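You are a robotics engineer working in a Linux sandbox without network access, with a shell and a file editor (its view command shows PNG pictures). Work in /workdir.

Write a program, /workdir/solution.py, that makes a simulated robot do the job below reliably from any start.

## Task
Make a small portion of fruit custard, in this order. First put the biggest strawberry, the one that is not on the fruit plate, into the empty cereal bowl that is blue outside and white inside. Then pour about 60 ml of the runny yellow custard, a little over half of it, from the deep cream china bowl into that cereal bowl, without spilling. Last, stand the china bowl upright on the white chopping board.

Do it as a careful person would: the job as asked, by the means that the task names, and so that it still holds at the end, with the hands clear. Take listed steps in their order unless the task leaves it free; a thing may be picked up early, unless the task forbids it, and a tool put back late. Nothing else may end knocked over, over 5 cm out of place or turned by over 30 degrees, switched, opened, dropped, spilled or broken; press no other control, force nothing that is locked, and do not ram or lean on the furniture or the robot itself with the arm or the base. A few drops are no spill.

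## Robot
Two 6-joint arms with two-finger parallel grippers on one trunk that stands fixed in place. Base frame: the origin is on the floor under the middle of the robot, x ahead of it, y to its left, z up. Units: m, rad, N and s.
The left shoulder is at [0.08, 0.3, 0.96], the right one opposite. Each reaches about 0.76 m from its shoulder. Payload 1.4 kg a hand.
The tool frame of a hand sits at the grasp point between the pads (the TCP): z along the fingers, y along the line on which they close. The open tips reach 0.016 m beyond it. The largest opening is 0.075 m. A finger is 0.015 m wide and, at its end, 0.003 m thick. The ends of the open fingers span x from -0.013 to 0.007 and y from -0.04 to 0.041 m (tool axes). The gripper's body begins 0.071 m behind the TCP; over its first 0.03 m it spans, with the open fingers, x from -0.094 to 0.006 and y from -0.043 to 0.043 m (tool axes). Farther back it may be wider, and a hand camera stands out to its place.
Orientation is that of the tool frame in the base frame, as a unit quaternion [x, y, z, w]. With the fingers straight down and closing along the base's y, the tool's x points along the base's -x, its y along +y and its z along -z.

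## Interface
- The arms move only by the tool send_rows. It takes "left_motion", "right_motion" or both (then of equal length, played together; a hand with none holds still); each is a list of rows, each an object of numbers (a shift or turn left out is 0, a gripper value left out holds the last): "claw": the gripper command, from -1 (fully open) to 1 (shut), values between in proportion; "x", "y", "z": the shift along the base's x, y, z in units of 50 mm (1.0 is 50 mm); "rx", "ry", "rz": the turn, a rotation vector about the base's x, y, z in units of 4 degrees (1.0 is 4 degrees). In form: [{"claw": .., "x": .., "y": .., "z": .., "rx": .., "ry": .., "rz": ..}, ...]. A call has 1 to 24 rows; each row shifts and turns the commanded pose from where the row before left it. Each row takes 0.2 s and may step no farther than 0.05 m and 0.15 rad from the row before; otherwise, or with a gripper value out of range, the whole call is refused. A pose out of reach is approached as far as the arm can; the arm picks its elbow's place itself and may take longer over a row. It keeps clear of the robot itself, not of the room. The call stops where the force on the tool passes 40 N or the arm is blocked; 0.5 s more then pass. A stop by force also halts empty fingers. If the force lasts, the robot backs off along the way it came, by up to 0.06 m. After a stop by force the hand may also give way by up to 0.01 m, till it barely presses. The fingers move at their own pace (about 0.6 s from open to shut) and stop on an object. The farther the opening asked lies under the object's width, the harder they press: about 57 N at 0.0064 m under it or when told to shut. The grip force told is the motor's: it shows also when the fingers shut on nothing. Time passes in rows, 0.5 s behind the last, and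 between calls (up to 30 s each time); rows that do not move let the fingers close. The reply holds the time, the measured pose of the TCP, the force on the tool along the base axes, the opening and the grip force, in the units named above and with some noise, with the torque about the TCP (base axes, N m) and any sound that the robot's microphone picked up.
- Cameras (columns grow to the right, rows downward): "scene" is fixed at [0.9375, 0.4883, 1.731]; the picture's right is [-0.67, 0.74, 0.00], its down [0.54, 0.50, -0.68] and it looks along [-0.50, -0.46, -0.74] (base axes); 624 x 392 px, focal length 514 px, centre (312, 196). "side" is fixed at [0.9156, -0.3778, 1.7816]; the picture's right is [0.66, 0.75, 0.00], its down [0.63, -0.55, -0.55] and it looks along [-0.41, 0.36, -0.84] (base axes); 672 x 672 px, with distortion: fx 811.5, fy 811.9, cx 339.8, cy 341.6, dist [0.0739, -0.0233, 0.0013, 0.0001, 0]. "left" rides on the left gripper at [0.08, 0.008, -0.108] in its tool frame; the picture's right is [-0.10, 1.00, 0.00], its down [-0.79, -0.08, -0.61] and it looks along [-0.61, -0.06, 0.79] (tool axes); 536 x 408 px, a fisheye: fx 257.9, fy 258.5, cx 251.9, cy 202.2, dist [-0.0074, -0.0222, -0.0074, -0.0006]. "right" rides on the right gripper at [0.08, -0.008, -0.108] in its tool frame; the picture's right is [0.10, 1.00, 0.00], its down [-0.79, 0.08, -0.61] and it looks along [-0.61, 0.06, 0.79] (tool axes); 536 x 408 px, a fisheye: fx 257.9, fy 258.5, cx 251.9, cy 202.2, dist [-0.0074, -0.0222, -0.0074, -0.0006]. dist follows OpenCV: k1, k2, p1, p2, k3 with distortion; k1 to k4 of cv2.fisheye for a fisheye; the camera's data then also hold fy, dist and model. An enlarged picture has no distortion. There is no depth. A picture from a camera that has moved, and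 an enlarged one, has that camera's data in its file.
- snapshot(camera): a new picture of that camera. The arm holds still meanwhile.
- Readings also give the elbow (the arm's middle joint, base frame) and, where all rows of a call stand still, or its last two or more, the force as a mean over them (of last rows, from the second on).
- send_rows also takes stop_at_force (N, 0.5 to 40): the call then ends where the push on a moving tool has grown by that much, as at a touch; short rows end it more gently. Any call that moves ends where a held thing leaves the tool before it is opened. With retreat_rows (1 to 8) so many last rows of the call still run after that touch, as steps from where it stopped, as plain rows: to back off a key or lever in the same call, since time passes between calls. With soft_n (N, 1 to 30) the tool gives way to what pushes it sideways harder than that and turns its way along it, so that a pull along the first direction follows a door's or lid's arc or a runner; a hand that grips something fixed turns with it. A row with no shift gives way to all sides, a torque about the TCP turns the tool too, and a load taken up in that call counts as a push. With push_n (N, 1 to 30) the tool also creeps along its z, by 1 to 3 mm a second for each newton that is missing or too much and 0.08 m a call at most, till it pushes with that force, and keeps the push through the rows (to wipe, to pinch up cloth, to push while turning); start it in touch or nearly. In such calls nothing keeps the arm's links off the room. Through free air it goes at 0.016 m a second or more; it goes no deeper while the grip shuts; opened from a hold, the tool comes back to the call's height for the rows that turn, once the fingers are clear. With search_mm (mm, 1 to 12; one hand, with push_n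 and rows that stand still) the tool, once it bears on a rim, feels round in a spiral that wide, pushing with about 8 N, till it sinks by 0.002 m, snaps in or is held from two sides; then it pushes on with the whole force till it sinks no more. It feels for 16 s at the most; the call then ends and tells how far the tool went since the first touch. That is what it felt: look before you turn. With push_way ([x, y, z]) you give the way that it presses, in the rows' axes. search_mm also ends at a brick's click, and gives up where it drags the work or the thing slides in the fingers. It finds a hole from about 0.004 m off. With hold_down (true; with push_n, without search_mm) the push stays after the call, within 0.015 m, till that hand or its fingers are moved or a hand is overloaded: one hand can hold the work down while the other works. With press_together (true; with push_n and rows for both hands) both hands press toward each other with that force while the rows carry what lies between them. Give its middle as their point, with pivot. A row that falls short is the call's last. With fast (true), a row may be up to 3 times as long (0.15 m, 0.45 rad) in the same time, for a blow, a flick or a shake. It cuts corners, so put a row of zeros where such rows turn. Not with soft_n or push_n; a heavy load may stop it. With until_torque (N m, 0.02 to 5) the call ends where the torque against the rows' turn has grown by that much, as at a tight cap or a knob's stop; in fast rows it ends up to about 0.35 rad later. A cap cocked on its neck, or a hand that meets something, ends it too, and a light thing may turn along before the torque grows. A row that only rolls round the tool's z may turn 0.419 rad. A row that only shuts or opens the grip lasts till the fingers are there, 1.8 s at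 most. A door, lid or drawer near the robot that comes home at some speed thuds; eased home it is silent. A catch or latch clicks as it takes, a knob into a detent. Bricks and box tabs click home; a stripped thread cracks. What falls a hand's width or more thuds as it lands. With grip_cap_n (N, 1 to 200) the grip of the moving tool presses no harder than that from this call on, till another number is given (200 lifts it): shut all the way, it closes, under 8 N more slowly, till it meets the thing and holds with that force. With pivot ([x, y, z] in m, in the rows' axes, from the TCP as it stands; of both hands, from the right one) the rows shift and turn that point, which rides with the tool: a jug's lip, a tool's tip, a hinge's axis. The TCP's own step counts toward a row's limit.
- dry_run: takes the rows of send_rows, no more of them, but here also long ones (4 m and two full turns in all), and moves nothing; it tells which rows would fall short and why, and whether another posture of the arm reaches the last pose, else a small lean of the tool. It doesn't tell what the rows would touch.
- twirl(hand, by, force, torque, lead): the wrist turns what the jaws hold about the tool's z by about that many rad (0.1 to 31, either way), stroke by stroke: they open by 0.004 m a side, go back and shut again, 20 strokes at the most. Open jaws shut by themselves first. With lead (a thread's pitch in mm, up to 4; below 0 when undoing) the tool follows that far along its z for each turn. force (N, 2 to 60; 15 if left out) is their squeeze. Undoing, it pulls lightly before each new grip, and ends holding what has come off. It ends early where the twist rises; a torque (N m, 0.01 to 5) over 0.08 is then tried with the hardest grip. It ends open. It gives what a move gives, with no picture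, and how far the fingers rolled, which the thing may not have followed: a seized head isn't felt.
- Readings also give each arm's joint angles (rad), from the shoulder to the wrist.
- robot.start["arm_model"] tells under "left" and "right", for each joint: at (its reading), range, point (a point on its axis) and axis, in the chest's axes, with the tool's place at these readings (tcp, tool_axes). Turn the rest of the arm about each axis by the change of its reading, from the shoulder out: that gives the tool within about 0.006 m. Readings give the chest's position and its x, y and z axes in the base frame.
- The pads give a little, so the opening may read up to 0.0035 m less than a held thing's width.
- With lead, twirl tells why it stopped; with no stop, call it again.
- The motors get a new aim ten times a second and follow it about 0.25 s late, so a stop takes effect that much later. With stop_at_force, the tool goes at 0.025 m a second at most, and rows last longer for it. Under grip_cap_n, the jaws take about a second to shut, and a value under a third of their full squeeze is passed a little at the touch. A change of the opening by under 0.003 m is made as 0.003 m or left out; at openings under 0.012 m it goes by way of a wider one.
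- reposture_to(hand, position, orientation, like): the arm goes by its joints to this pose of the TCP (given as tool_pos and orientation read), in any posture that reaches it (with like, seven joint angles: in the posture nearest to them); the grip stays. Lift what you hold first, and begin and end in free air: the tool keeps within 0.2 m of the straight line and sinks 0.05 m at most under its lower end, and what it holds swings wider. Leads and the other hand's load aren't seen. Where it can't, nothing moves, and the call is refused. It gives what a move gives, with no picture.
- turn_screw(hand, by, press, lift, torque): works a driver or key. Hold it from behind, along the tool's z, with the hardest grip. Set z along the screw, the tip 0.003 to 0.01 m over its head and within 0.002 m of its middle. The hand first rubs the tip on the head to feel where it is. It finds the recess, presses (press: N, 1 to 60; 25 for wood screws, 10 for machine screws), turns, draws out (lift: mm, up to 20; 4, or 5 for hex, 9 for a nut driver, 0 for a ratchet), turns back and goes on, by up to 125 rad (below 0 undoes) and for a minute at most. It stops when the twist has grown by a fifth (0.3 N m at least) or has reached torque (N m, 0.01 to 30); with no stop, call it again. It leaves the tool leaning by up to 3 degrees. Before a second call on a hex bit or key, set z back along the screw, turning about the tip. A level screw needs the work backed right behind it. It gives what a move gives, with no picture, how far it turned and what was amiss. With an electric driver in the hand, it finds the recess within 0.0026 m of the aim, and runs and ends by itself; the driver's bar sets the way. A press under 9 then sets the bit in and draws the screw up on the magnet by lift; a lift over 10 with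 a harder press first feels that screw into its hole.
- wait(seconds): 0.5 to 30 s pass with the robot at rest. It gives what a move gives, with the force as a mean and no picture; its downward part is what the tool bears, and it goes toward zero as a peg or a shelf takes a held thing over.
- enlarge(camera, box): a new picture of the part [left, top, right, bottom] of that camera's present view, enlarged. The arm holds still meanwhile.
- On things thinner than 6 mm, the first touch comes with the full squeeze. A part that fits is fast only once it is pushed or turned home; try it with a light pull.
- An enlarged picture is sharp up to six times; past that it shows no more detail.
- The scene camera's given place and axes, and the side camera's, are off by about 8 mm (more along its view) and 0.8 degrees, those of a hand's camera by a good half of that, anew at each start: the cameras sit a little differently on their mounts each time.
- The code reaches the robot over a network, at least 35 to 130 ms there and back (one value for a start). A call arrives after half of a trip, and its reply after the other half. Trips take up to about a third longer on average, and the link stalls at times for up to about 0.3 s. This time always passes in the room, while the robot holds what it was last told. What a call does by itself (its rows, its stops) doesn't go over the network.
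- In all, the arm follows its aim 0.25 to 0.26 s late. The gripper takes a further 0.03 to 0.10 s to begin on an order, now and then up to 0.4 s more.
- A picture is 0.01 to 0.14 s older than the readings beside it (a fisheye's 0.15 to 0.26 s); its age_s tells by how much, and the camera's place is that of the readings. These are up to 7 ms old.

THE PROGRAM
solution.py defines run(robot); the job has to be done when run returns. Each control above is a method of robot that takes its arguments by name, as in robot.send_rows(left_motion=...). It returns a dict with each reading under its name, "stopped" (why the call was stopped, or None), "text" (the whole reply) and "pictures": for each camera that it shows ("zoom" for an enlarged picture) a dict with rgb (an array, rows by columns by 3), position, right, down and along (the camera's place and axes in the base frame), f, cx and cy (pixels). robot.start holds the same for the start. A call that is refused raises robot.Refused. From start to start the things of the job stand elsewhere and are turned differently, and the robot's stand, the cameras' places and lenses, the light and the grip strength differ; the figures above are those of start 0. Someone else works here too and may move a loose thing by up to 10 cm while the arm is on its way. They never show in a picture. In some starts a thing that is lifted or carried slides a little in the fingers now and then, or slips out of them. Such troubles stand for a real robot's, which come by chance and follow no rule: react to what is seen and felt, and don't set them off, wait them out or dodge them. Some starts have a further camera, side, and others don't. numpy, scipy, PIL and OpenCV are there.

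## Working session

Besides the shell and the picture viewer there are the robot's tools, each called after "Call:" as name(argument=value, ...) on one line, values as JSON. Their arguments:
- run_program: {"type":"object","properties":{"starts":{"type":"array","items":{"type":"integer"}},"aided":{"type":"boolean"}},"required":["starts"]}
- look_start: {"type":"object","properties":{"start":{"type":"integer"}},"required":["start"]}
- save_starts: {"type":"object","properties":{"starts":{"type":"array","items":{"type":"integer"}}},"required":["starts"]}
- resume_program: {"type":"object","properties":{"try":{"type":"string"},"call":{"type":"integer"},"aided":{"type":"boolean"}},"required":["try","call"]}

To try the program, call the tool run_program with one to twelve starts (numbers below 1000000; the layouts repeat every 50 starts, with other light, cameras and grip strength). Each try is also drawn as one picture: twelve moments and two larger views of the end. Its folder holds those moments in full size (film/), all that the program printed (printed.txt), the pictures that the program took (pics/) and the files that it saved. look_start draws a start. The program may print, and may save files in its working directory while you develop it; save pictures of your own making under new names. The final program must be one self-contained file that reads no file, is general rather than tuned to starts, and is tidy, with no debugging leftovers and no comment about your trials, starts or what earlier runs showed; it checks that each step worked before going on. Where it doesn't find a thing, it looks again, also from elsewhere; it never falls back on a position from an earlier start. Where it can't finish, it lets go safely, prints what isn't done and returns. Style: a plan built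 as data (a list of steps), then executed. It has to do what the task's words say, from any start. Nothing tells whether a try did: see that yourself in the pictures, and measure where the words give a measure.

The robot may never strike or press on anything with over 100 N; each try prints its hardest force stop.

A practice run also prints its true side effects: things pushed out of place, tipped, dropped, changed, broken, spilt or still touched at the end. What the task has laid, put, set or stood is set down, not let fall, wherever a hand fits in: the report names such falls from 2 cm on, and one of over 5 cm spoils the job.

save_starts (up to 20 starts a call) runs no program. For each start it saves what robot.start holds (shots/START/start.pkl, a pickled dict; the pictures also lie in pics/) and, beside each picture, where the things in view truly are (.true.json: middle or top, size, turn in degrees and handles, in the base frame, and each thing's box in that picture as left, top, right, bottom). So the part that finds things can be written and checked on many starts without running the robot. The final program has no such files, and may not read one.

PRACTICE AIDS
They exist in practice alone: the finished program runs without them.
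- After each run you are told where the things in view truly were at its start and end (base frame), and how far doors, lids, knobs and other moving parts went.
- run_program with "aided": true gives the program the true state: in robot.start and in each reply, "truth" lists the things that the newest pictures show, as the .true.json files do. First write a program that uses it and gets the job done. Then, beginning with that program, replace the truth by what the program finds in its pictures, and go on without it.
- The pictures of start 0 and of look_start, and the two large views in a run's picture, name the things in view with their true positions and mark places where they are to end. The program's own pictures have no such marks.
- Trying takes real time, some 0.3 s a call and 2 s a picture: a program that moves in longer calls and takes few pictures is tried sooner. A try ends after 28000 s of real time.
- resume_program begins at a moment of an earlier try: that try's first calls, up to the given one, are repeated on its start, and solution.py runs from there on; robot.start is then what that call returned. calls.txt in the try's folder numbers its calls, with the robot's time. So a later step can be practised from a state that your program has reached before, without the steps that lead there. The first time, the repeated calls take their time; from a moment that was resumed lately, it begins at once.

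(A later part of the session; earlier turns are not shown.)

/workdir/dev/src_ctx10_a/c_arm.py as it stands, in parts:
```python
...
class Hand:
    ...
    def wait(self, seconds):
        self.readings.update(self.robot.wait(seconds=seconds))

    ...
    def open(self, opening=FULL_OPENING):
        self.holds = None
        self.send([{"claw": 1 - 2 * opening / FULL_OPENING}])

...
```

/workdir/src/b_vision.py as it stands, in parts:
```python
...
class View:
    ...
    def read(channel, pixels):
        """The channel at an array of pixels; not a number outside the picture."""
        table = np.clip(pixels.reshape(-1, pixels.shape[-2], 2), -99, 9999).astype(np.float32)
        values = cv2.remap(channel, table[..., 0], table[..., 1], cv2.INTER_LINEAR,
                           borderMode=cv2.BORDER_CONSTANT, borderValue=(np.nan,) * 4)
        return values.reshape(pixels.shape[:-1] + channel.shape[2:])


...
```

```bash
cd /workdir && cat src/d_poses.py src/z_debug.py; cat dev/t84.py
```

```text
# ---------------------------------------------------------------- choosing poses

BERRY_AHEAD = 0.004
BERRY_OPENING = 0.048
RIM_OPENING = 0.0375
BERRY_HOVER = 0.085
RIM_HOVERS = ((0.08, 0.85), (0.056, 0.55))
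CARRY_Z = CEREAL_Z + CHINA.height + 0.019
LANDING = 0.018
EASY_REACH = 0.66
MOST_DRAW = 0.038
LEAST_MARGIN = 0.054


def about_up(angles):
    return rot(np.multiply.outer(angles, UP))


def over(hand, positions, height, back=0.55):
    """Higher up, and drawn back toward the shoulder by that share of the height."""
    return positions + UP * height - back * height * heading(hand.arm.bearing(positions))


def aloft(hand, positions, height):
    """Higher up with a load: drawn back only where the reach needs it, else away from the counter's edge."""
    back = np.interp(flat_distance(positions, hand.arm.pivots[0]), [0.48, 0.56], [-0.12, 0.55])
    return over(hand, positions, height, back[..., None])


def board_margin(board, points):
    """How far inside the board's edges points lie."""
    local = (points - board.place) @ np.array([board.axis, np.cross(UP, board.axis)]).T
    return np.min(BOARD_SIZE / 2 - np.abs(local), axis=-1)


def bowl_obstacle(shape, place):
    return lambda points: shape.gap(points - place)


def board_obstacle(board):
    return lambda points: np.maximum(-board_margin(board, points), points[..., 2] - BOARD_Z)


def choose(hand, stages, merit, skin, obstacles, what):
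    """Index of the best candidate whose poses are in reach and clear of the obstacles at every stage."""
    alive = np.arange(len(merit))
    room, elbow = np.full(len(merit), 0.018), np.full(len(merit), 0.9)
    for positions, axes in stages:
        postures, reached = hand.solve(positions[alive], axes[alive])
        alive, postures = alive[reached], postures[reached]
        points = placed(skin, positions[alive], axes[alive])
        gaps = [points[:, skin[:, 2] < -0.05, 2] - COUNTER_Z] + [gap(points) for gap in obstacles]
        room[alive] = np.minimum(room[alive], np.hstack(gaps).min(axis=1))
        elbow[alive] = np.minimum(elbow[alive], postures[:, 2])
        alive = alive[room[alive] > 0.005]
        if not len(alive):
            raise OutOfReach(f"the {hand.side} hand cannot reach {what}")
    return alive[np.argmax((merit + 100 * room + 1.5 * elbow)[alive])]


def turning_cost(hand, axes):
    return 0.3 * np.linalg.norm(rotvec(axes @ hand.axes.T), axis=1)


def leaning_axes(hand, place, veer, pitch, roll):
    """Fingers down, then pitched away from the shoulder and rolled about themselves."""
    return about_up(hand.arm.bearing(place) + veer) @ rot(np.outer(pitch, [0, -1, 0])) @ FINGERS_DOWN @ about_up(roll)


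def berry_grip_pose(hand, berry, obstacles):
    """A pose round the strawberry that has both fingertips about equally high over the counter."""
    veer, pitch, roll = grid(np.arange(-60, 61, 10) * DEG, np.arange(10, 56, 5) * DEG, np.arange(-20, 21, 10) * DEG)
    axes = leaning_axes(hand, berry, veer, pitch, roll)
    positions = berry - axes[:, :, 2] * BERRY_AHEAD
    merit = -1.5 * pitch - 0.3 * np.abs(veer) - 8 * np.abs(axes[:, 2, 1]) - turning_cost(hand, axes)
    stages = [(positions + UP * height, axes) for height in (0, BERRY_HOVER, 0.05, 0.025)]
    best = choose(hand, stages, merit, hand_skin(FULL_OPENING), obstacles, "the strawberry")
    return positions[best], axes[best]


def berry_release_pose(hand, cereal, obstacles):
    """A pose that has the strawberry as low in the cereal bowl as the hand's size and reach allow."""
    pitch, roll, beyond, lift = grid(np.arange(34, 75, 4) * DEG, np.arange(-45, 46, 15) * DEG,
                                     np.arange(-0.04, 0.025, 0.008), [0.005, 0.010, 0.015, 0.022, 0.029, 0.036])
    axes = leaning_axes(hand, cereal, 0 * pitch, pitch, roll)
    berries = (cereal + np.outer(beyond, heading(hand.arm.bearing(cereal)))
               + np.outer(CEREAL.floor + BERRY_RADIUS + lift, UP))
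    positions = berries - axes[:, :, 2] * BERRY_AHEAD
    merit = (-50 * lift - 60 * np.maximum(lift - 0.015, 0) - 10 * np.abs(beyond) - 0.6 * np.abs(roll) - 0.5 * pitch
             - 500 * np.maximum(BERRY_RADIUS + 0.004 - CEREAL.gap(berries - cereal), 0) - turning_cost(hand, axes))
    stages = [(over(hand, positions, height), axes) for height in (0, 0.03, CEREAL_Z + 0.065 - positions[:, 2:])]
    best = choose(hand, stages, merit, hand_skin(BERRY_OPENING), obstacles, "into the cereal bowl")
    return positions[best], axes[best]


def rim_pinch(hand, radius, depth, wall_lean, slant):
    """A bowl in the tool's frame, pinched by its outward wall with the fingers slanting along the rim."""
    axes = rot([0, -wall_lean, 0]) @ rot([-slant, 0, 0]) @ np.array([[0, -hand.outward, 0], [1, 0, 0], [0, 0, -1.0]])
    return Seen(np.array([radius, 0, depth]) @ axes, UP @ axes, 1.0)


def china_pinch(hand):
    return rim_pinch(hand, 0.049, 0.016, 19 * DEG, 56 * DEG)


def cereal_pinches(hand):
    return [rim_pinch(hand, 0.070, 0.010, 16 * DEG, slant * DEG) for slant in range(44, 69, 4)]


def holding(grip, rims, frames):
    """Tool poses that put a held bowl at rims, turned to frames (x from the fingers across the bowl)."""
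    across = unit(grip.place - grip.axis * (grip.place @ grip.axis))
    axes = frames @ np.array([across, np.cross(grip.axis, across), grip.axis])
    return rims - axes @ grip.place, axes


def rim_grip_pose(hand, rim, pinches, obstacles, draw=0.0):
    """A pose to pinch a bowl's wall from, with room to come down on it and to draw it nearer."""
    yaw, bearing = np.arange(10, 111, 4) * DEG, hand.arm.bearing(rim)
    frames = about_up(bearing - hand.outward * yaw)
    positions, axes = map(np.concatenate, zip(*[holding(pinch, rim, frames) for pinch in pinches]))
    merit = -np.tile(np.abs(yaw - 60 * DEG), len(pinches)) - turning_cost(hand, axes)
    stages = [(positions, axes), (positions - draw * heading(bearing), axes)]
    stages += [(over(hand, positions, *hover), axes) for hover in RIM_HOVERS]
    best = choose(hand, stages, merit, hand_skin(RIM_OPENING), obstacles, "the bowl's rim")
    return positions[best], axes[best]


# How to pour: the point under the lip, the bowl's yaw, and the way of the lip in the bowl's frame.
Pour = namedtuple("Pour", "target yaw lip")


def pouring(hand, grip, pour, tilt):
    """Tool poses with the china bowl tilted about its lip, which comes forward and down before it drips."""
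    frames = about_up(pour.yaw) @ rot(np.cross(UP, heading(pour.lip)) * np.asarray(tilt)[..., None])
    height = np.interp(tilt, [0, 22 * DEG, 50 * DEG], [CARRY_Z - CEREAL_Z, 0.050, 0.031])
    back = np.interp(tilt, [0, 16 * DEG], [0.02, 0])[..., None] * heading(hand.arm.bearing(pour.target))
    lip = (frames @ heading(pour.lip)[..., None])[..., 0] * CHINA.radius
    return holding(grip, pour.target + np.multiply.outer(height, UP) - back - lip, frames)


def pour_plan(hand, grip, cereal):
    yaw, lip, nearer = grid(np.arange(32, 93, 6) * DEG, np.arange(5, 76, 10) * DEG, np.arange(0, 0.041, 0.008))
    bearing = hand.arm.bearing(cereal)
    targets = cereal - 0.012 * heading(bearing + yaw + lip) - np.outer(nearer, heading(bearing))
    pours = Pour(targets, bearing + yaw, lip)
    stages = [pouring(hand, grip, pours, tilt * DEG) for tilt in (16, 0, 35, 52)]
    merit = (-0.5 * np.abs(lip - 45 * DEG) - 0.5 * np.abs(yaw - 62 * DEG) - 25 * nearer
             - turning_cost(hand, stages[1][1]))
    best = choose(hand, stages, merit, hand_skin(0.005), [bowl_obstacle(CEREAL, cereal)], "over the cereal bowl")
    return Pour(*(values[best] for values in pours))


def places_on(board):
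    """Places for the rim of the china bowl as it stands on the board, and how good each is."""
    along, across = grid(*[np.linspace(-half, half, int(half / 0.004)) for half in BOARD_SIZE / 2 - LEAST_MARGIN])
    rims = board.place + np.outer(along, board.axis) + np.outer(across, np.cross(UP, board.axis)) + UP * CHINA.height
    return rims, 40 * np.minimum(board_margin(board, rims), 0.08)


def places_between(home, board, cereal):
    """Free places on the counter between the china bowl's own and the board, the better where the left hand reaches."""
    x, y = grid(np.linspace(home[0], board.place[0], 5), np.linspace(home[1], board.place[1], 60))
    rims = np.column_stack([x, y, np.full(len(x), CHINA_Z)])
    room = np.minimum(flat_distance(rims, cereal) - CEREAL.radius, -board_margin(board, rims)) - CHINA.radius
    worth = 40 * np.minimum(room, 0.04) - 40 * np.maximum(flat_distance(rims, SHOULDERS[0]) - 0.62, 0)
    return rims[room > 0.01], worth[room > 0.01]


def standing_pose(hand, grip, rims, worth, obstacles):
    """A pose that stands the held china bowl at the best of the given places for its rim."""
    index, yaw = grid(np.arange(len(rims)), np.arange(36, 85, 12) * DEG)
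    positions, axes = holding(grip, rims[index], about_up(hand.arm.bearing(rims[index]) - hand.outward * yaw))
    merit = (worth[index] - 0.3 * np.abs(yaw - 60 * DEG) - np.linalg.norm(positions - hand.position, axis=1)
             - turning_cost(hand, axes))
    stages = [(positions + UP * LANDING, axes), (positions + UP * 0.003, axes),
              (aloft(hand, positions, CARRY_Z - rims[0, 2]), axes)]
    skin = np.concatenate([hand_skin(RIM_OPENING), grip.place + circle(36) * CHINA.radius @ turn_onto(UP, grip.axis).T])
    best = choose(hand, stages, merit, skin, obstacles, "a place for the china bowl")
    return positions[best], axes[best]


def viewing_posture(hand, place, distance=0.3):
    """A posture that shows the camera place from above, with the hand well off to its own side of it."""
    skin = hand_skin(0)[::5]
    sights = place + np.concatenate([circle(8) * 0.085, circle(8) * 0.06 + [0.03, -0.06 * hand.outward, 0.07]])
    random = np.random.default_rng(0)
    postures = random.uniform(hand.arm.low, hand.arm.high, (20000, 6))
    for spread in (0.3, 0.2, 0.1, 0.05, 0.03):
        positions, axes = hand.arm.poses(postures)
        points = placed(skin, positions, axes)
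        local = (sights - positions[:, None]) @ axes - hand.camera.position
        x, y, z = np.moveaxis(unit(local) @ hand.camera.axes, -1, 0)
        hidden = np.maximum.reduce([y + 0.2 - 0.5 * np.abs(x), -0.62 - y, 0.68 - z, np.zeros_like(x)]).max(axis=1)
        intrusion = np.maximum.reduce([1.06 - points[..., 2], points[..., 0] - place[0] - 0.04, 0.22 - points[..., 0],
                                       0.09 - hand.outward * (points[..., 1] - place[1])]).max(axis=1)
        eye = positions + axes @ hand.camera.position - place
        merit = (np.minimum(unit(eye)[:, 2], 0.85) - 2 * np.abs(np.linalg.norm(eye, axis=1) - distance) - 4 * hidden
                 - 20 * np.maximum(intrusion, 0) - 0.03 * np.linalg.norm(postures - hand.posture, axis=1))
        best = postures[np.argsort(-merit)[:40]]
        postures = np.repeat(best, 100, axis=0) + random.normal(0, spread, (4000, 6))
        postures = np.clip(postures, hand.arm.low, hand.arm.high)
    return best[0]


# ---------------------------------------------------------------- DEV ONLY
import pickle, time, traceback
np.set_printoptions(suppress=True, linewidth=200, precision=3)
_LOG = open('log.txt', 'w'); _REC = []; _S = {}
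def _log(*a): print('%6.1f' % _S.get('t', 0), *a, file=_LOG, flush=True)
def _mm(v): return '[' + ' '.join('%.1f' % (1000 * x) for x in v) + ']'
def _truth(key):
    for t in _S.get('truth') or []:
        if key in t['name'] and 'centre' in t and 'size' in t: return np.array(t['centre']), t.get('tilt')
    return None, None
import os, re
_m = re.search(r'start(\d+)', os.getcwd()); _N = int(_m.group(1)) if _m else -1; _log('cwd', os.getcwd())
NO_SIDE = 3000 <= _N < 5000 or _N >= 70000; BLIND = 4000 <= _N < 5000
_fv = Job.fixed_views
Job.fixed_views = lambda s: [] if BLIND and not s.has_seen_all() else _fv(s)
class _Spy:
    def __init__(s, r): s.r = r; s.start = dict(r.start, pictures={k: v for k, v in r.start['pictures'].items() if not (NO_SIDE and k == 'side')}); s.Refused = r.Refused; s.n = 0; _S['truth'] = r.start.get('truth')
    def __getattr__(s, name):
        def call(**k):
            r = getattr(s.r, name)(**k); s.n += 1
            _S['t'] = r.get('time_s', _S.get('t', 0)); _S['n'] = s.n
            if r.get('truth'): _S['truth'] = r['truth']
            _S['side'] = sd = 'left' if _S.get('job') and _S['job'].hand.side == 'left' else 'right'
            w = r.get(sd + '_width')
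            if sd + '_tool_pos' in r: _S.setdefault('trail', []).append(np.array(r[sd + '_tool_pos']))
            if w is not None:
                if 0.00025 < abs(w - _S.get('w', w)) and max(w, _S['w']) < 0.045: _log('   WIDTH call', s.n, name, _S['w'], '->', w, r[sd + '_tool_pos'])
                _S['w'] = w
            for key in ('big straw', 'cereal bowl', 'china', 'board'):
                t = _truth(key)[0]; o = _S.setdefault('pos', {}).get(key)
                if t is not None:
                    if o is not None and np.linalg.norm(t - o) > 0.004 and not (key in ('big straw', 'china') and (w or _S.get('w', 1)) < 0.045 and max(t[2], o[2]) > 0.93): _log('   MOVED', key, _mm(t - o), 'call', s.n, name, 'hand', r.get(sd + '_tool_pos'))
                    _S['pos'][key] = t
            if name == 'send_rows':
                odd = [l for l in r['text'].split('\n') if not l.startswith(('time_s', 'left_', 'right_', 'chest', 'right joints allow', 'left joints allow'))]
                if odd or r['stopped']: _log('   ! call', s.n, r['stopped'], odd)
            for cam, p in r.get('pictures', {}).items(): p['tag'] = '%03d_%s' % (s.n, k.get('camera'))
            return r
        return call
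_vinit = View.__init__
def _vi(s, p): _vinit(s, p); s.pic = p
View.__init__ = _vi
def _wrapfind(name, key=None, dz=0):
    f = globals()[name]
    def g(view, *a, **k):
        _S['depth'] = _S.get('depth', 0) + 1
        r = f(view, *a, **k); _S['depth'] -= 1
        if _S['depth'] == 0:
            txt = r
            if isinstance(r, Seen):
                txt = '%s tilt %.1f sup %.2f' % (_mm(r.place), angle_between(r.axis, UP) / DEG, r.support); t, tl = _truth(key)
                if t is not None: txt += ' err %s truetilt %s' % (_mm(r.place - t - UP * dz), tl)
            _log('    ', name, view.pic.get('tag'), txt)
            pic = {k2: v for k2, v in view.pic.items() if k2 != 'rgb'}; pic.update(position=view.position, right=view.axes[:, 0], down=view.axes[:, 1], along=view.axes[:, 2])
            _S.setdefault('ims', {}).setdefault(pic.get('tag'), cv2.imencode('.png', view.pic['rgb'])[1])
            cl = lambda x: tuple(x) if isinstance(x, Seen) else ('CEREAL' if x is CEREAL else 'CHINA' if x is CHINA else x)
            _REC.append(dict(f=name, pic=pic, args=[cl(x) for x in a], out=cl(r), truth=_truth(key) if key else None))
        return r
    globals()[name] = g
for _a in (('find_berry', 'big straw'), ('find_cereal', 'cereal bowl', 0.034), ('find_china', 'china', 0.025), ('find_board', 'board', 0.006), ('fit_china', 'china', 0.025), ('fit_cereal', 'cereal bowl', 0.034), ('custard_in',), ('berry_in',)): _wrapfind(*_a)
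for _k, _f in list(FINDERS.items()): FINDERS[_k] = globals()[_f.__name__]
def _wrapm(cls, name, after):
    f = getattr(cls, name)
    def g(s, *a, **k):
        n = _S.get('n', 0); _S['n0'] = len(_S.setdefault('trail', []))
        try: r = f(s, *a, **k)
        except Exception as e: _log('  X', name, repr(e)); raise
        _log(' ', name, '(calls %d-%d)' % (n + 1, _S.get('n', 0)), after(s, r, *a)); return r
    setattr(cls, name, g); return g
def _tt(key): t, tl = _truth(key); return '' if t is None else ' TRUE %s %s tilt %s' % (key, _mm(t), tl)
_wrapm(Hand, 'settle', lambda s, r, p, A, *a: '%s to %s miss %s %s elbow %.2f' % (s.side, _mm(p), _mm(s.position - p), (rotvec(s.axes @ A.T) / DEG).round(1), s.posture[2]) + (' trail ' + ' '.join(_mm(q + s.shift - p) for q in _S['trail'][_S['n0']:-1]) if len(_S['trail']) - _S['n0'] > 2 else ''))
_wrapm(Hand, 'come_down', lambda s, r, p, A: 'miss %s' % _mm(s.position - p) + (' HELD UP' if s.position[2] - p[2] > 0.004 else ''))
_wrapm(Hand, 'swing', lambda s, r, q: '%s at %s dq %s' % (s.side, _mm(s.position), (s.posture - q).round(2)))
_wrapm(Hand, 'shut', lambda s, r, f: '%s at %s width %.4f force %.1f' % (s.side, _mm(s.position), s.reading('width'), s.reading('gripper_force')) + _tt('big straw') + _tt('china'))
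_wrapm(Hand, 'touch_down', lambda s, r, h: 'z-h ' + ' '.join('%.0f' % (1000 * (q[2] + s.shift[2] - h)) for q in _S['trail'][_S['n0'] - 1:]) + _tt('china'))
_wrapm(Hand, 'level_by', lambda s, r, *a: '%s lean %s shift %s' % (s.side, (rotvec(s.lean) / DEG).round(1), _mm(s.shift)))
_open = Hand.open
def _op(s, *a): _log('  before open', _mm(s.position), 'w %.4f' % s.reading('width'), _tt('big straw'), _tt('china'), _tt('cereal bowl')); _open(s, *a)
Hand.open = _op
_wrapm(Job, 'tip', lambda s, r, t, p: 'to %.1f read %.1f' % (t / DEG, angle_between(s.held_china().axis, UP) / DEG) + _tt('china'))
_wait = Hand.wait
def _wt(s, t):
    _wait(s, t); j = _S['job']
    if t == 0.7: _log('   hold read %.1f want %.1f w %.4f' % (angle_between(j.held_china().axis, UP) / DEG, j.tilt / DEG, s.reading('width')), _tt('china'))
Hand.wait = _wt
_wrapm(Job, 'align_cameras', lambda s, r: ' '.join(k + _mm(v) for k, v in s.camera_shifts.items()))
_wrapm(Job, 'gauge', lambda s, r: 'CUSTARD %.1f POURED %.1f' % (s.custard, s.poured()))
_wrapm(Job, 'aim', lambda s, r: ('LOOSE ' if s.loose else '') + 'grip %s %s target %s yaw %.0f lip %.0f lean %s' % (_mm(s.grip.place), s.grip.axis, _mm(s.pour.target), (s.pour.yaw - s.right.arm.bearing(s.pour.target)) / DEG, s.pour.lip / DEG, (rotvec(s.right.lean) / DEG).round(1)) + _tt('cereal bowl'))
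def _wrapplan(name):
    f = globals()[name]
    def g(hand, *a):
        p, A = f(hand, *a); _log('   ', name, _mm(p), 'pitch %.0f roll %.0f' % (angle_between(A[:, 2], -UP) / DEG, np.arcsin(A[2, 1]) / DEG), 'rel', _mm(p - a[0]) if isinstance(a[0], np.ndarray) else ''); return p, A
    globals()[name] = g
for _a in ('berry_grip_pose', 'berry_release_pose', 'rim_grip_pose', 'standing_pose'): _wrapplan(_a)
_co = carry_out
def carry_out(job, step):
    _S['job'] = job
    _log('STEP', step.aim, 'call', _S.get('n', 0)); r = _co(job, step); _log('STEP result', r); return r
_run = run
def run(robot):
    t = time.process_time()
    try: _run(_Spy(robot))
    except Exception: _log(traceback.format_exc()); raise
    finally:
        _log('cpu %.0f' % (time.process_time() - t)); pickle.dump((_REC, _S.get('ims')), open('rec.pkl', 'wb'))
import glob,re,numpy as np
rows=[]
for f in sorted(glob.glob('runs/0[1-9]*/log.txt')):
    L=open(f).read().split('\n'); d=f[:-8]
    try: calls={int(l.split()[0]):float(l.split()[1]) for l in open(d+'/calls.txt') if l[0].isdigit()}
    except Exception: continue
    for i,l in enumerate(L):
        m=re.search(r'shut \(calls (\d+)-(\d+)\) right .* width ([\d.]+) force ([\d.]+)',l)
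        if m and 0.02<float(m[3])<0.05:
            n=int(m[1]); dt=calls.get(n,0)-calls.get(n-1,0)
            nxt=[x for x in L[i+1:i+14] if 'before open' in x]
            w2=re.search(r'w ([\d.]+)',nxt[0])[1] if nxt else ''
            rows.append((d[5:],float(m[3])*1000,float(m[4]),dt,w2))
old=[r for r in rows if r[0]<'044']; new=[r for r in rows if r[0]>='056']
for name,R in (('cap4',old),('cap1',new)):
    print(name,len(R),np.histogram([r[2] for r in R],[0,1,2,3,4,5,6,7,8,10,12,14,16,20,99])[0])
    print(' dt',np.percentile([r[3] for r in R],[0,10,50,90,100]))
    for r in R:
        if r[2]>7.5: print('  ',r)
```

```bash
cd /workdir && python3 - <<'E'
import glob,re
for f in sorted(glob.glob('runs/05[0-9]*/log.txt')):
    L=open(f).read().split('\n'); out=[]
    for i,l in enumerate(L):
        m=re.search(r'shut \(calls (\d+)-(\d+)\) right .* width ([\d.]+) force ([\d.]+)',l)
        if m and 0.02<float(m[3])<0.05: out.append('%.1f/%.1fN'%(float(m[3])*1000,float(m[4])))
        if 'STEP' in l and 'pour' in l: break
        if 'X ' in l[:12]: out.append(l[6:60])
    print(f[5:-8],' '.join(out))
E
ls runs | tail -15
```

```text
056_start14377 36.3/1.2N 35.9/2.9N
056_start17454 36.5/2.0N
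056_start21101 39.0/0.9N 39.3/0.7N 36.0/18.1N
056_start26569 36.3/1.0N 35.5/1.8N 35.1/3.0N
056_start29165 35.5/4.0N
056_start33707 36.3/2.3N
056_start38888 36.5/2.3N
056_start48213 36.5/2.1N
056_start52730 36.0/1.4N 35.3/2.5N
056_start61122 38.1/0.7N 37.8/2.3N
056_start643685 36.2/1.7N 35.7/2.5N
056_start95086 36.3/1.6N 35.9/2.9N
057_start160420 36.1/1.7N 36.3/0.7N 36.6/0.5N 35.9/1.9N 35.4/3.4N
057_start178429 37.1/4.7N
057_start219362 36.6/2.3N
057_start302966 39.2/0.9N 38.5/1.9N 38.9/1.8N 38.2/3.4N
057_start398281 36.5/2.6N
057_start495673 35.8/4.4N
057_start554721 35.6/3.6N
057_start71204 36.2/1.9N 35.8/3.0N
057_start893903 36.7/3.8N
057_start961064 36.3/2.2N
057_start973033 36.4/1.6N 36.5/1.4N 36.5/2.0N
057_start976967 36.5/2.9N
058_start19028 37.0/4.8N
058_start19935 36.4/1.6N 36.7/1.6N 36.7/1.1N 36.7/1.0N 36.7/1.3N
058_start21768 36.9/4.6N
058_start23902 35.6/4.4N
058_start36756 37.0/4.6N
058_start40613 36.4/1.8N 36.7/1.5N 36.9/1.4N 36.4/2.4N
058_start62207 36.3/2.6N
058_start62460 35.5/3.4N
058_start65924 39.2/0.5N 38.6/1.0N 38.1/2.6N
058_start67634 36.3/1.1N 31.0/17.4N
058_start68888 33.2/3.4N
058_start6955 36.4/2.1N
057_start973033
057_start976967
058_start19028
058_start19935
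058_start21768
058_start23902
058_start36756
058_start40613
058_start62207
058_start62460
058_start65924
058_start67634
058_start68888
058_start6955
059_start67634
```

```bash
cd /workdir && python3 dev/t84.py; cat solution.py | head -40; sed -n 15,30p runs/058_start67634/calls.txt
```

```text
cap4 139 [ 0  1  7 26 22 32 28  9  3  0  0  1 10  0]
 dt [3.5 3.6 3.8 4.3 5.9]
   ('017_start8', 34.4, 8.9, 4.700000000000001, '0.0346')
   ('017_start9', 34.3, 8.1, 4.5, '0.0343')
   ('021_start18', 33.9, 9.6, 3.6000000000000014, '')
   ('022_start528', 36.2, 7.9, 4.1, '0.0362')
   ('025_start1236', 33.5, 18.4, 3.6000000000000014, '0.0338')
   ('025_start1337', 34.0, 18.1, 3.6000000000000014, '0.0345')
   ('026_start1539', 32.599999999999994, 17.7, 4.300000000000004, '0.0330')
   ('027_start2505', 33.8, 19.2, 3.599999999999998, '0.0345')
   ('028_start4237', 33.9, 17.7, 3.6000000000000014, '0.0347')
   ('029_start5417', 33.8, 16.9, 3.8999999999999986, '0.0345')
   ('030_start5417', 34.0, 18.0, 3.799999999999999, '0.0345')
   ('041_start40763', 34.1, 18.8, 3.6000000000000014, '0.0330')
   ('041_start506017', 33.6, 16.9, 3.6999999999999993, '0.0348')
   ('041_start64931', 33.099999999999994, 14.2, 4.300000000000001, '0.0335')
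   ('042_start129360', 33.6, 19.6, 3.5999999999999996, '')
cap1 65 [ 7 23 18  8  7  0  0  0  0  0  0  0  2  0]
 dt [2.9 3.1 3.6 3.8 4.3]
   ('056_start21101', 36.0, 18.1, 2.8999999999999986, '0.0366')
   ('058_start67634', 31.0, 17.4, 3.6999999999999993, '')
import numpy as np
def run(robot):
    t=robot.start['time_s']
    def go(w, **k):
        nonlocal t
        r=robot.send_rows(right_motion=[{'claw':1-2*w/0.075}], **k); dt=r['time_s']-t; t=r['time_s']
        return r['right_width']*1000, r['right_gripper_force'], dt
    rng=np.random.default_rng(0)
    for i in range(40):
        out=[]
        for w in np.arange(0.041-rng.uniform(0,0.001),0.030,-0.001):
            o=go(w+0.005); a=go(w)
            out.append('%.1f:%.1f/%.1f'%(w*1000,a[0],a[1])+('' if abs(o[0]-w*1000-5)<0.9 else '(OPEN %.1f %.1fs)'%(o[0],o[2])))
            if a[1]>2.5: break
        r=robot.wait(seconds=1); t=r['time_s']
        print(' '.join(out),'(%.1fs) then %.1f/%.1f'%(a[2],r['right_width']*1000,r['right_gripper_force']))
15 17.8 s snapshot
16 17.9 s snapshot
17 18.0 s snapshot
18 21.7 s send_rows
19 23.5 s send_rows
20 24.3 s send_rows
21 25.1 s send_rows
22 25.9 s send_rows
23 29.8 s send_rows
24 30.8 s send_rows
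25 34.5 s send_rows
26 37.2 s send_rows
27 40.0 s send_rows
28 42.5 s send_rows
29 43.9 s send_rows
30 44.0 s snapshot
```

```bash
cd /workdir && cat > solution.py <<'E'
import numpy as np
def run(robot):
    t=robot.start['time_s']
    def go(w, rows=0, **k):
        nonlocal t
        r=robot.send_rows(right_motion=[{'claw':1-2*w/0.075}]+[{}]*rows, **k); dt=r['time_s']-t; t=r['time_s']
        return r['right_width']*1000, r['right_gripper_force'], dt
    for w,cap in ((0.0345,1),(0.033,1),(0.0345,4),(0.033,4)):
        out=[]
        for i in range(14):
            go(0.066)
            a=go(w,2,grip_cap_n=cap)
            out.append('%.1f/%.1f(%.1f)'%a)
        r=robot.wait(seconds=2); t=r['time_s']
        print(w,cap,' '.join(out),'then %.1f/%.1f'%(r['right_width']*1000,r['right_gripper_force']))
    go(0.07)
E
```

```text
(no output)
```

Call:
resume_program(try="058_start67634", call=22)

```text
start 67634: the program ran to its end; ended at 269 s after 117 calls; force stops 0; side effects: strawberry broken; picture: runs/060_start67634/film.png
truly, at the start (base frame, m): big strawberry middle [0.554, -0.024, 0.918], turned 160.0 degrees; cereal bowl middle [0.546, -0.15, 0.934], turned 179.0 degrees; deep china bowl middle [0.527, -0.304, 0.926], turned -7.0 degrees; chopping board top [0.51, 0.264, 0.912], turned 78.0 degrees; chopping board middle [0.51, 0.264, 0.906], turned 78.0 degrees; top counter drawer middle [0.632, -0.3, 0.771], slid to 0.0 (shut 0.0, open 0.475); spoon middle [0.682, -0.365, 0.909], turned 85.0 degrees; baking cupboard door middle [0.434, 0.313, 0.506], turned to 0.0 degrees (shut 0.0, open 108.0); kitchen scale tare button middle [0.708, 0.239, 0.919], slid to -0.0 (shut 0.0, open 0.002); second counter drawer middle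 [0.632, -0.3, 0.629], slid to 0.0 (shut 0.0, open 0.475)
truly, at the end (base frame, m): big strawberry middle [0.556, -0.029, 0.918], turned 157.0 degrees; cereal bowl middle [0.548, -0.159, 0.934], turned 179.0 degrees; deep china bowl middle [0.527, -0.304, 0.926], turned -7.0 degrees; chopping board top [0.51, 0.264, 0.912], turned 78.0 degrees; chopping board middle [0.51, 0.264, 0.906], turned 78.0 degrees; smoked glass bowl middle [0.839, -0.108, 0.926], turned -90.0 degrees; glass sugar bowl middle [0.77, -0.238, 0.926], turned -90.0 degrees; kitchen scale tare button middle [0.708, 0.239, 0.919], slid to -0.0 (shut 0.0, open 0.002); top counter drawer middle [0.632, -0.3, 0.771], slid to 0.0 (shut 0.0, open 0.475); milk bottle middle [0.838, 0.118, 1.021], turned -24.0 degrees; spoon middle [0.682, -0.365, 0.909], turned 85.0 degrees; saffron box middle [0.846, -0.198, 0.925], turned -92.0 degrees; saffron box lid middle [0.847, -0.199, 0.93], turned -92.0 degrees; grape middle [0.879, -0.162, 0.927], turned -90.0 degrees; grape middle [0.881, -0.181, 0.914], turned -90.0 degrees; grape middle [0.896, -0.151, 0.929], turned -90.0 degrees
truly, parts that move: top counter drawer slides from 0 (shut) to 475 (open) mm: 0 at the start, 0 to 0 on the way, 0 at the end; baking cupboard door turns from 0 (shut) to 108 (open) degrees: 0 at the start, 0 to 0 on the way, 0 at the end; kitchen scale tare button slides from 0 (shut) to 2 (open) mm: -0 at the start, -0 to -0 on the way, -0 at the end; second counter drawer slides from 0 (shut) to 475 (open) mm: 0 at the start, 0 to 0 on the way, 0 at the end
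0.0345 1 35.3/2.8(3.0) 33.7/8.4(3.5) 33.3/8.1(3.1) 35.6/1.3(3.0) 35.6/0.8(3.0) 35.0/2.6(3.0) 35.3/2.0(3.0) 35.6/2.0(3.0) 35.6/0.6(3.0) 36.0/0.4(3.1) 35.3/1.7(3.0) 35.6/1.2(3.0) 35.6/1.1(3.0) 35.0/3.0(3.0) then 35.0/2.6
0.033 1 35.3/2.4(3.2) 35.6/0.8(3.2) 35.0/2.8(3.2) 33.3/22.0(3.0) 33.3/5.0(3.2) 33.3/5.6(3.4) 34.0/3.3(3.0) 33.7/4.4(3.2) 33.7/4.6(3.0) 34.7/1.1(3.2) 33.7/5.5(3.0) 34.7/1.2(3.3) 35.0/1.4(3.2) 33.7/4.8(3.2) then 33.7/4.2
0.0345 4 35.0/0.2(3.5) 33.0/0.0(3.0) 35.0/0.1(3.0) 35.0/0.0(3.0) 35.0/0.1(3.0) 33.0/0.1(3.2) 35.0/0.0(3.0) 35.0/0.2(3.0) 35.0/0.0(3.0) 35.3/0.1(3.2) 35.3/0.1(3.0) 33.7/0.0(3.0) 35.6/0.1(3.0) 35.6/0.0(3.0) then 35.6/0.1
0.033 4 33.7/0.1(3.0) 33.0/0.0(3.0) 32.0/0.0(3.2) 32.0/0.0(3.2) 32.0/0.1(3.2) 32.0/0.1(3.2) 32.0/0.0(3.2) 32.0/0.1(3.2) 33.3/0.1(3.2) 33.7/0.1(3.0) 32.3/0.1(3.3) 32.3/0.0(3.2) 32.3/0.1(3.4) 32.3/0.0(3.2) then 32.3/0.0
```

```bash
cd /workdir && grep -n -E "shut|WIDTH|before open" runs/043_start17454/log.txt | head -20; echo; grep -n -E "shut|WIDTH|before open" runs/058_start67634/log.txt | head -12; ls runs | sed -n '/^044/,/^056/p' | head -30; for d in runs/04[4-9]* runs/05[0-5]*; do echo $d; head -c 700 $d/printed.txt; done
```

```text
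13:   0.0   before open [307.1 -300.6 884.4] w 0.0749  TRUE big straw [422.0 -9.0 918.0] tilt 0  TRUE china [495.0 -332.0 926.0] tilt 0  TRUE cereal bowl [592.0 -145.0 934.0] tilt 0
40:  23.7   shut (calls 19-19) right at [413.3 -4.8 922.4] width 0.0323 force 5.3 TRUE big straw [418.0 -7.0 918.0] tilt 0 TRUE china [495.0 -332.0 926.0] tilt 0
41:  25.9    WIDTH call 20 send_rows 0.0323 -> 0.0327 [0.4126, -0.006, 1.0163]
52:  36.9   before open [597.5 -144.8 931.4] w 0.0327  TRUE big straw [602.0 -142.0 928.0] tilt 12  TRUE china [495.0 -332.0 926.0] tilt 0  TRUE cereal bowl [592.0 -145.0 934.0] tilt 0
58:  51.7   shut (calls 38-38) left at [303.0 300.1 1005.0] width 0.0008 force 0.1 TRUE big straw [606.0 -139.0 926.0] tilt 0 TRUE china [495.0 -332.0 926.0] tilt 0
69:  56.7   before open [276.6 -301.6 1021.5] w 0.0464  TRUE big straw [606.0 -139.0 926.0] tilt 0  TRUE china [495.0 -332.0 926.0] tilt 0  TRUE cereal bowl [592.0 -145.0 934.0] tilt 0
86:  71.7    WIDTH call 59 send_rows 0.0365 -> 0.0068 [0.4661, -0.3733, 0.9486]
87:  71.7   shut (calls 59-59) right at [466.1 -373.3 935.5] width 0.0068 force 53.3 TRUE big straw [606.0 -139.0 926.0] tilt 0 TRUE china [493.0 -331.0 927.0] tilt 5
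89:  77.1    WIDTH call 63 send_rows 0.0068 -> 0.0065 [0.4656, -0.373, 0.9605]
132: 134.5    WIDTH call 115 send_rows 0.0065 -> 0.0057 [0.6116, -0.2324, 1.0686]
134: 136.1    WIDTH call 116 send_rows 0.0057 -> 0.0053 [0.6101, -0.2382, 1.0701]
150: 158.6   before open [477.2 -379.0 938.3] w 0.0053  TRUE big straw [606.0 -139.0 926.0] tilt 0  TRUE china [498.0 -331.0 926.0] tilt 2  TRUE cereal bowl [592.0 -145.0 934.0] tilt 0
151: 159.5    WIDTH call 139 send_rows 0.0053 -> 0.0353 [0.4772, -0.3778, 0.9516]
156: 165.0   before open [276.8 -300.9 1020.0] w 0.0353  TRUE big straw [606.0 -139.0 926.0] tilt 0  TRUE china [499.0 -331.0 926.0] tilt 0  TRUE cereal bowl [592.0 -145.0 934.0] tilt 0
157: 166.8    WIDTH call 145 send_rows 0.0353 -> 0.0384 [0.2769, -0.3009, 1.0333]
174: 182.1    WIDTH call 162 send_rows 0.0384 -> 0.0065 [0.4701, -0.3707, 0.9475]
176: 182.1   shut (calls 162-162) right at [470.1 -370.7 935.0] width 0.0065 force 53.0 TRUE big straw [606.0 -139.0 926.0] tilt 0 TRUE china [496.0 -328.0 928.0] tilt 6
182: 193.4    WIDTH call 170 send_rows 0.0065 -> 0.0061 [0.5956, -0.2573, 1.0426]
242: 267.6    WIDTH call 239 send_rows 0.0061 -> 0.0057 [0.6168, -0.2447, 1.0492]
282: 314.7    WIDTH call 282 send_rows 0.0057 -> 0.0053 [0.616, -0.2452, 1.055]

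13:   0.0   before open [306.7 -298.6 884.7] w 0.0749   
39:  29.8   shut (calls 23-23) right at [556.6 -18.6 920.6] width 0.0363 force 1.1
40:  29.8   before open [556.6 -18.6 920.6] w 0.0363   
41:  34.5   shut (calls 25-25) right at [557.2 -19.2 920.5] width 0.0310 force 17.4
42:  37.2    WIDTH call 26 send_rows 0.031 -> 0.032 [0.5557, -0.0199, 1.0027]
58:  55.8   before open [555.7 -147.2 932.7] w 0.0320   
63:  71.5   shut (calls 46-46) left at [304.7 298.7 1004.4] width 0.0000 force 46.4
74:  76.4   before open [274.8 -299.6 1024.7] w 0.0459   
91:  92.4    WIDTH call 66 send_rows 0.036 -> 0.0069 [0.5087, -0.3502, 0.9469]
92:  92.4   shut (calls 66-66) right at [508.7 -350.2 935.9] width 0.0069 force 60.3
110: 124.7    WIDTH call 92 send_rows 0.0069 -> 0.0066 [0.5675, -0.2432, 1.0737]
184: 230.5   before open [533.8 155.2 954.7] w 0.0066   
044_start17454
045_start17454
046_start17454
047_start17454
048_start17454
049_start17454
050_start17454
051_start17454
052_start17454
053_start17454
054_start17454
055_start17454
056_start14377
runs/044_start17454
{'right_tool_pos': [0.4127, -0.006, 1.0161], 'right_orientation': [-0.331, 0.916, 0.077, 0.212], 'right_wrist_force': [-7.8, -7.2, -5.7], 'right_ft_torque': [0.03, -0.09, -0.03], 'right_width': 0.0327, 'right_gripper_force': 6.5, 'right_joint angles': [0.696, 0.506, 0.0, 1.061, 1.119, 1.573, 0.002], 'right_elbow': [0.174, -0.2051, 1.1909]}
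runs/045_start17454
{'right_tool_pos': [0.2808, -0.3006, 1.0414], 'right_orientation': [-0.003, 0.989, 0.0, 0.146], 'right_wrist_force': [3.5, -0.2, 3.4], 'right_ft_torque': [0.05, -0.05, 0.04], 'right_width': 0.0464, 'right_gripper_force': 0.0, 'right_joint angles': [-0.003, -0.264, 0.0, 1.796, 1.318, 1.569, -0.009], 'right_elbow': [0.011, -0.3001, 1.2149]}
runs/046_start17454
{'right_tool_pos': [0.4131, -0.0048, 0.9277], 'right_orientation': [-0.331, 0.918, 0.075, 0.207], 'right_wrist_force': [-3.7, -2.7, -0.2], 'right_mean force': [0.28, 0.48, -0.4], 'right_ft_torque': [-0.01, -0.03, -0.06], 'right_width': 0.0323, 'right_gripper_force': 5.5, 'right_joint angles': [0.696, 0.499, 0.0, 1.426, 0.775, 1.573, 0.003], 'right_elbow': [0.1721, -0.206, 1.192]}
runs/047_start17454
044 dt 0.90 0.0441 0.0 None
shut dt 1.20 0.0357 3.3 None
  still dt 0.90 0.0357 4.1 None
  044 dt 1.00 0.0437 0.1 None
shut dt 1.30 0.035 5.3 None
  still dt 1.00 0.035 5.2 None
  044 dt 1.00 0.0441 0.0 None
shut dt 1.30 0.0353 4.5 None
  still dt 1.00 0.0353 5.3 None
  044 dt 1.10 0.0441 0.1 None
shut dt 1.60 0.0357 3.4 None
  still dt 1.00 0.0357 3.3 None
  044 dt 0.70 0.0437 0.1 None
shut dt 1.20 0.0353 3.6 None
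  still dt 0.90 0.0353 4.2 None
  044 dt 0.80 0.0433 0.0 None
shut dt 1.30 0.0353 4.0 None
  still dt 1.00 0.0353 4.3 None
  044 dt 0.90 0.0445 0.0 None
runs/048_start17454
0.045 1.6s 33.8 18.5N | 2.1s 33.8 5.7N | 2.5s 33.4 5.5N | 2.0s 33.4 4.7N | 2.0s 33.4 4.9N | 2.0s 33.4 5.1N | 1.9s 33.1 6.9N | 1.9s 33.4 5.1N | 1.9s 34.2 3.3N | 1.9s 33.8 3.8N | 1.9s 33.4 4.0N | 1.7s 33.1 6.6N | 2.0s 33.8 3.7N | 2.0s 33.4 5.1N | 2.0s 33.4 4.5N | 1.8s 34.2 3.1N | 2.0s 33.4 5.1N | 2.0s 33.4 5.1N | 1.9s 34.2 3.0N | 1.9s 33.8 4.1N | 1.9s 33.4 5.6N | 2.0s 33.4 4.6N | 2.0s 33.4 5.3N | 2.0s 33.4 4.9N | 1.8s 33.4 4.7N | 2.0s 34.2 3.6N | 2.0s 33.4 5.7N | 1.9s 33.8 3.4N | 1.9s 33.4 5.0N | 1.9s 33.4 4.9N | 2.0s 33.4 5.1N | 1.8s 33.4 5.0N | 1.8s 33.1 6.7N | 2.0s 33.4 5.3N | 2.0s 33.4 5.1N | 1.8s 33.4 4.7N | 2.1s 33.4 5.1N | 1.7s 33.4 4.9N | 1.9s 33.4 4.7N | 1.8s 33.1 6.4N | 2.0s 33.4 5.1runs/049_start17454
1.2s 35.7 3.3N
cap 2.6s 35.0 5.2N | 2.8s 35.3 4.8N | 2.5s 35.3 5.0N | 2.5s 35.7 3.3N | 2.5s 35.7 4.1N | 2.6s 35.0 6.1N | 2.4s 35.7 3.2N | 2.6s 35.0 5.5N | 2.8s 35.3 4.6N | 2.6s 35.3 4.5N | 2.5s 35.7 3.5N | 2.5s 35.0 5.5N | 2.5s 35.7 3.7N | 2.5s 35.0 5.6N | 2.5s 35.3 4.4N | 2.6s 35.3 4.8N | 2.4s 35.7 3.0N | 2.5s 35.0 5.4N | 2.5s 35.3 4.6N | 2.5s 35.3 4.7N | 2.5s 35.3 4.0N | 2.5s 35.3 4.9N | 2.5s 35.3 4.6N | 2.5s 35.3 4.9N | 2.6s 35.3 3.9N | 2.6s 35.3 5.1N | 2.6s 35.3 4.4N | 2.4s 35.7 2.3N | 2.6s 35.0 4.5N | 2.6s 35.3 5.1N
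off 2.6s 35.0 4.5N | 2.5s 35.7 2.5N | 2.6s 35.3 4.0N | 3.1s 33.8 4.8N | 3.0s 31.2 17.3N THEN 1.2s 31.5 7.2N 0.8s 31.5 7.0N | 2.7s 32.3 3.7N | 2.8s 32.3 3.9N | 2.8s 32.7 2.4Nruns/050_start17454
39 2.9s 39.1 0.0N > 2.2s 32.3 18.0N | 2.0s 39.1 0.1N > 1.6s 33.1 3.9N | 1.9s 39.1 0.1N > 1.6s 32.7 3.8N | 2.0s 39.9 0.1N > 1.5s 33.4 3.0N | 2.0s 39.5 0.0N > 1.5s 33.1 4.0N | 2.0s 39.9 0.0N > 1.6s 33.4 1.9N | 1.9s 39.5 0.0N > 1.6s 33.1 3.3N | 1.9s 40.3 0.1N > 2.1s 31.9 5.9N | 1.8s 39.9 0.1N > 2.0s 31.9 6.6N | 1.8s 39.9 0.2N > 2.0s 31.5 7.1N | 2.0s 38.8 0.0N > 1.6s 32.7 4.0N | 1.9s 37.2 0.1N > 1.4s 32.3 3.9N | 1.9s 37.2 0.1N > 2.1s 31.2 7.5N | 2.1s 40.3 0.0N > 1.8s 31.5 5.8N | 2.0s 38.4 0.1N > 1.5s 31.9 3.4N | 1.9s 40.3 0.1N > 1.8s 31.5 5.9N | 1.7s 39.5 0.1N > 1.8s 31.2 6.3N | 2.1s 37.2 0.0N > 1.6s 31.5 4.9N | 1.9s 39.5 0.1N > 2.1s 30.8 6.9N | 1.8s 39.9 0.0N > 1.7s 31.2 5.2N | 2.2s 40.3 0.0N >runs/051_start17454
39:39.1/0.0 38:38.0/0.0 37:36.9/1.1 36:36.1/2.1 35:33.8/10.7 (1.3s) then 33.8/11.3
39:38.8/0.1 38:37.6/0.1 37:36.9/0.7 36:36.1/1.8 35:35.3/0.0 34:33.8/0.1 33:33.1/0.1 32:31.9/0.6 31:31.5/1.7 30:29.6/2.3 29:28.9/0.0 28:28.1/1.2 27:27.4/1.8 (1.4s) then 27.4/1.9
39:39.5/0.0 38:38.4/0.0 37:37.2/0.0 36:35.7/0.1 35:35.0/0.0 34:33.8/0.0 33:33.1/0.0 32:31.9/0.1 31:30.8/0.0 30:30.0/0.1 29:28.9/0.1 28:28.1/1.1 27:27.4/1.7 (1.3s) then 27.4/2.4
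39:39.5/0.0 38:37.6/0.0 37:36.9/0.1 36:35.7/0.0 35:35.0/0.0 34:33.8/0.1 33:32.7/0.1 32:31.9/0.1 31:30.8/0.1 30:29.6/0.0 29:28.9/0.0 28:27.7/0.4 27:27.4/1.9 (1.2s) then 27.4/2.0
39:39.1/0.2 38:38.4/0.0 37:37.2/0.0 36:36.5/0.0 35:35.3/0.1 34:34.2/0.0 33:33.1/0.0 32runs/052_start17454
['stopped', 'text', 'every row is in reach', 'pictures'] every row is in reach
1.70:34.6/10.5
runs/053_start17454
3.7s 36.5 1.8N | 3.0s 35.7 2.2N | 2.8s 35.3 3.6N | 3.4s 32.3 4.4N | 3.0s 33.4 2.9N | 3.0s 33.4 3.2N | 2.9s 33.8 2.2N | 3.0s 32.7 5.4N | 3.0s 32.7 5.1N | 2.9s 33.4 3.4N | 3.0s 33.1 3.8N | 3.0s 33.4 2.6N | 3.0s 32.7 4.8N | 2.7s 33.4 3.1N | 2.9s 33.8 2.4N | 3.0s 32.7 5.1N | 2.8s 33.4 2.9N | 3.0s 33.8 2.7N | 3.0s 32.7 4.8N | 2.9s 33.4 3.0N | 2.9s 33.8 1.4N | 3.0s 32.7 5.4N | 3.0s 32.7 4.2N | 2.8s 33.4 2.9N | 2.9s 33.8 1.6N | 3.0s 32.7 5.0N | 3.0s 32.7 4.5N | 2.9s 33.4 3.5N | 3.0s 33.1 3.7N | 3.0s 33.1 4.6N | 2.9s 33.4 2.8N | 3.0s 33.8 2.5N | 3.0s 33.4 3.3N | 2.9s 33.8 1.7N | 2.9s 33.4 3.5N | 2.8s 33.8 2.1N | 2.7s 33.4 3.4N | 2.9s 33.8 1.9N | 3.0s 33.1 5.1N | 2.7s 33.4 3.1N
runs/054_start17454
3.7s 36.5 1.8N | 3.0s 35.7 2.2N | 2.8s 35.3 3.6N | 2.7s 36.5 1.1N | 2.8s 35.3 4.2N | 2.8s 36.5 1.3N | 2.7s 36.5 0.9N | 2.8s 36.1 1.8N | 2.7s 36.5 1.3N | 2.8s 35.7 2.3N | 2.8s 35.3 3.2N | 2.7s 36.5 0.7N | 2.8s 35.7 2.5N | 2.6s 36.1 0.9N | 2.7s 35.7 2.7N | 2.8s 36.1 1.7N | 2.6s 36.5 1.4N | 2.7s 36.5 0.8N | 2.6s 36.5 0.9N | 2.6s 36.1 1.7N | 2.7s 36.1 0.9N | 2.9s 35.7 2.3N | 3.0s 36.1 1.5N | 2.8s 35.7 3.2N | 2.7s 36.1 1.7N | 2.8s 35.7 2.9N | 2.6s 35.7 2.1N | 2.7s 36.1 1.9N | 2.6s 36.5 1.3N | 2.8s 36.5 1.5N | 2.7s 35.7 3.0N | 2.9s 36.1 2.1N | 2.6s 36.5 1.4N | 2.8s 35.7 2.5N | 2.7s 36.1 1.1N | 2.8s 35.7 2.7N | 2.6s 36.1 2.2N | 2.7s 36.5 1.8N | 2.7s 35.7 2.5N | 2.9s 36.1 1.9N
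runs/055_start17454
36.5/1.8 36.5/1.9 36.5/1.8 36.5/1.4 36.5/1.3
35.7/2.9 35.7/2.0 35.7/2.7 35.7/2.9 35.7/3.0
35.3/3.3 35.3/3.3 35.3/3.5 35.3/3.9 35.3/3.2
36.5/0.8 36.5/0.8 36.5/1.1 36.5/0.6 36.5/0.8
35.7/2.1 35.7/2.0 35.7/2.4 35.7/2.1 35.7/1.7
35.3/2.3 35.3/3.0 35.3/3.2 35.3/2.9 35.3/3.0
35.3/4.3 35.3/4.1 35.3/4.1 35.3/3.9 35.3/3.6
36.5/0.7 36.5/1.3 36.5/0.7 36.5/1.0 36.5/1.1
35.7/2.0 35.7/2.0 35.7/1.7 35.7/2.0 35.7/2.5
35.3/3.3 35.3/3.1 35.3/2.9 35.3/3.2 35.3/3.1
35.7/2.3 35.7/2.1 35.7/2.7 35.7/2.5 35.7/2.4
35.3/3.2 35.3/3.3 35.3/2.9 35.3/2.8 35.3/3.4
35.7/1.9 35.7/2.0 35.7/2.5 35.7/2.2 35.7/2.8
36.1/1.7 36.1/1.9 36.1/1.8 36.1/2.3 36.1/1.4
36.5/1.8 36.5/1.5 36.5/1.9 36.5/1.5 36.5/1.3
35.7/2.4 35.7/3.2 35.7/2.
```

```bash
cd /workdir && cat > solution.py <<'E'
import numpy as np
def run(robot):
    t=robot.start['time_s']
    def go(w, rows=0, **k):
        nonlocal t
        r=robot.send_rows(right_motion=[{'claw':1-2*w/0.075}]+[{}]*rows, **k); dt=r['time_s']-t; t=r['time_s']
        return r['right_width']*1000, r['right_gripper_force'], dt
    for w,cap in ((0.0355,1),(0.035,1),(0.0355,2)):
        out=[]
        for i in range(30):
            go(0.05)
            a=go(w,2,grip_cap_n=cap)
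            out.append('%.1f/%.1f'%a[:2])
        r=robot.wait(seconds=2); t=r['time_s']
        print(w,cap,' '.join(out),'then %.1f/%.1f'%(r['right_width']*1000,r['right_gripper_force']))
    go(0.06)
E
```

```text
(no output)
```

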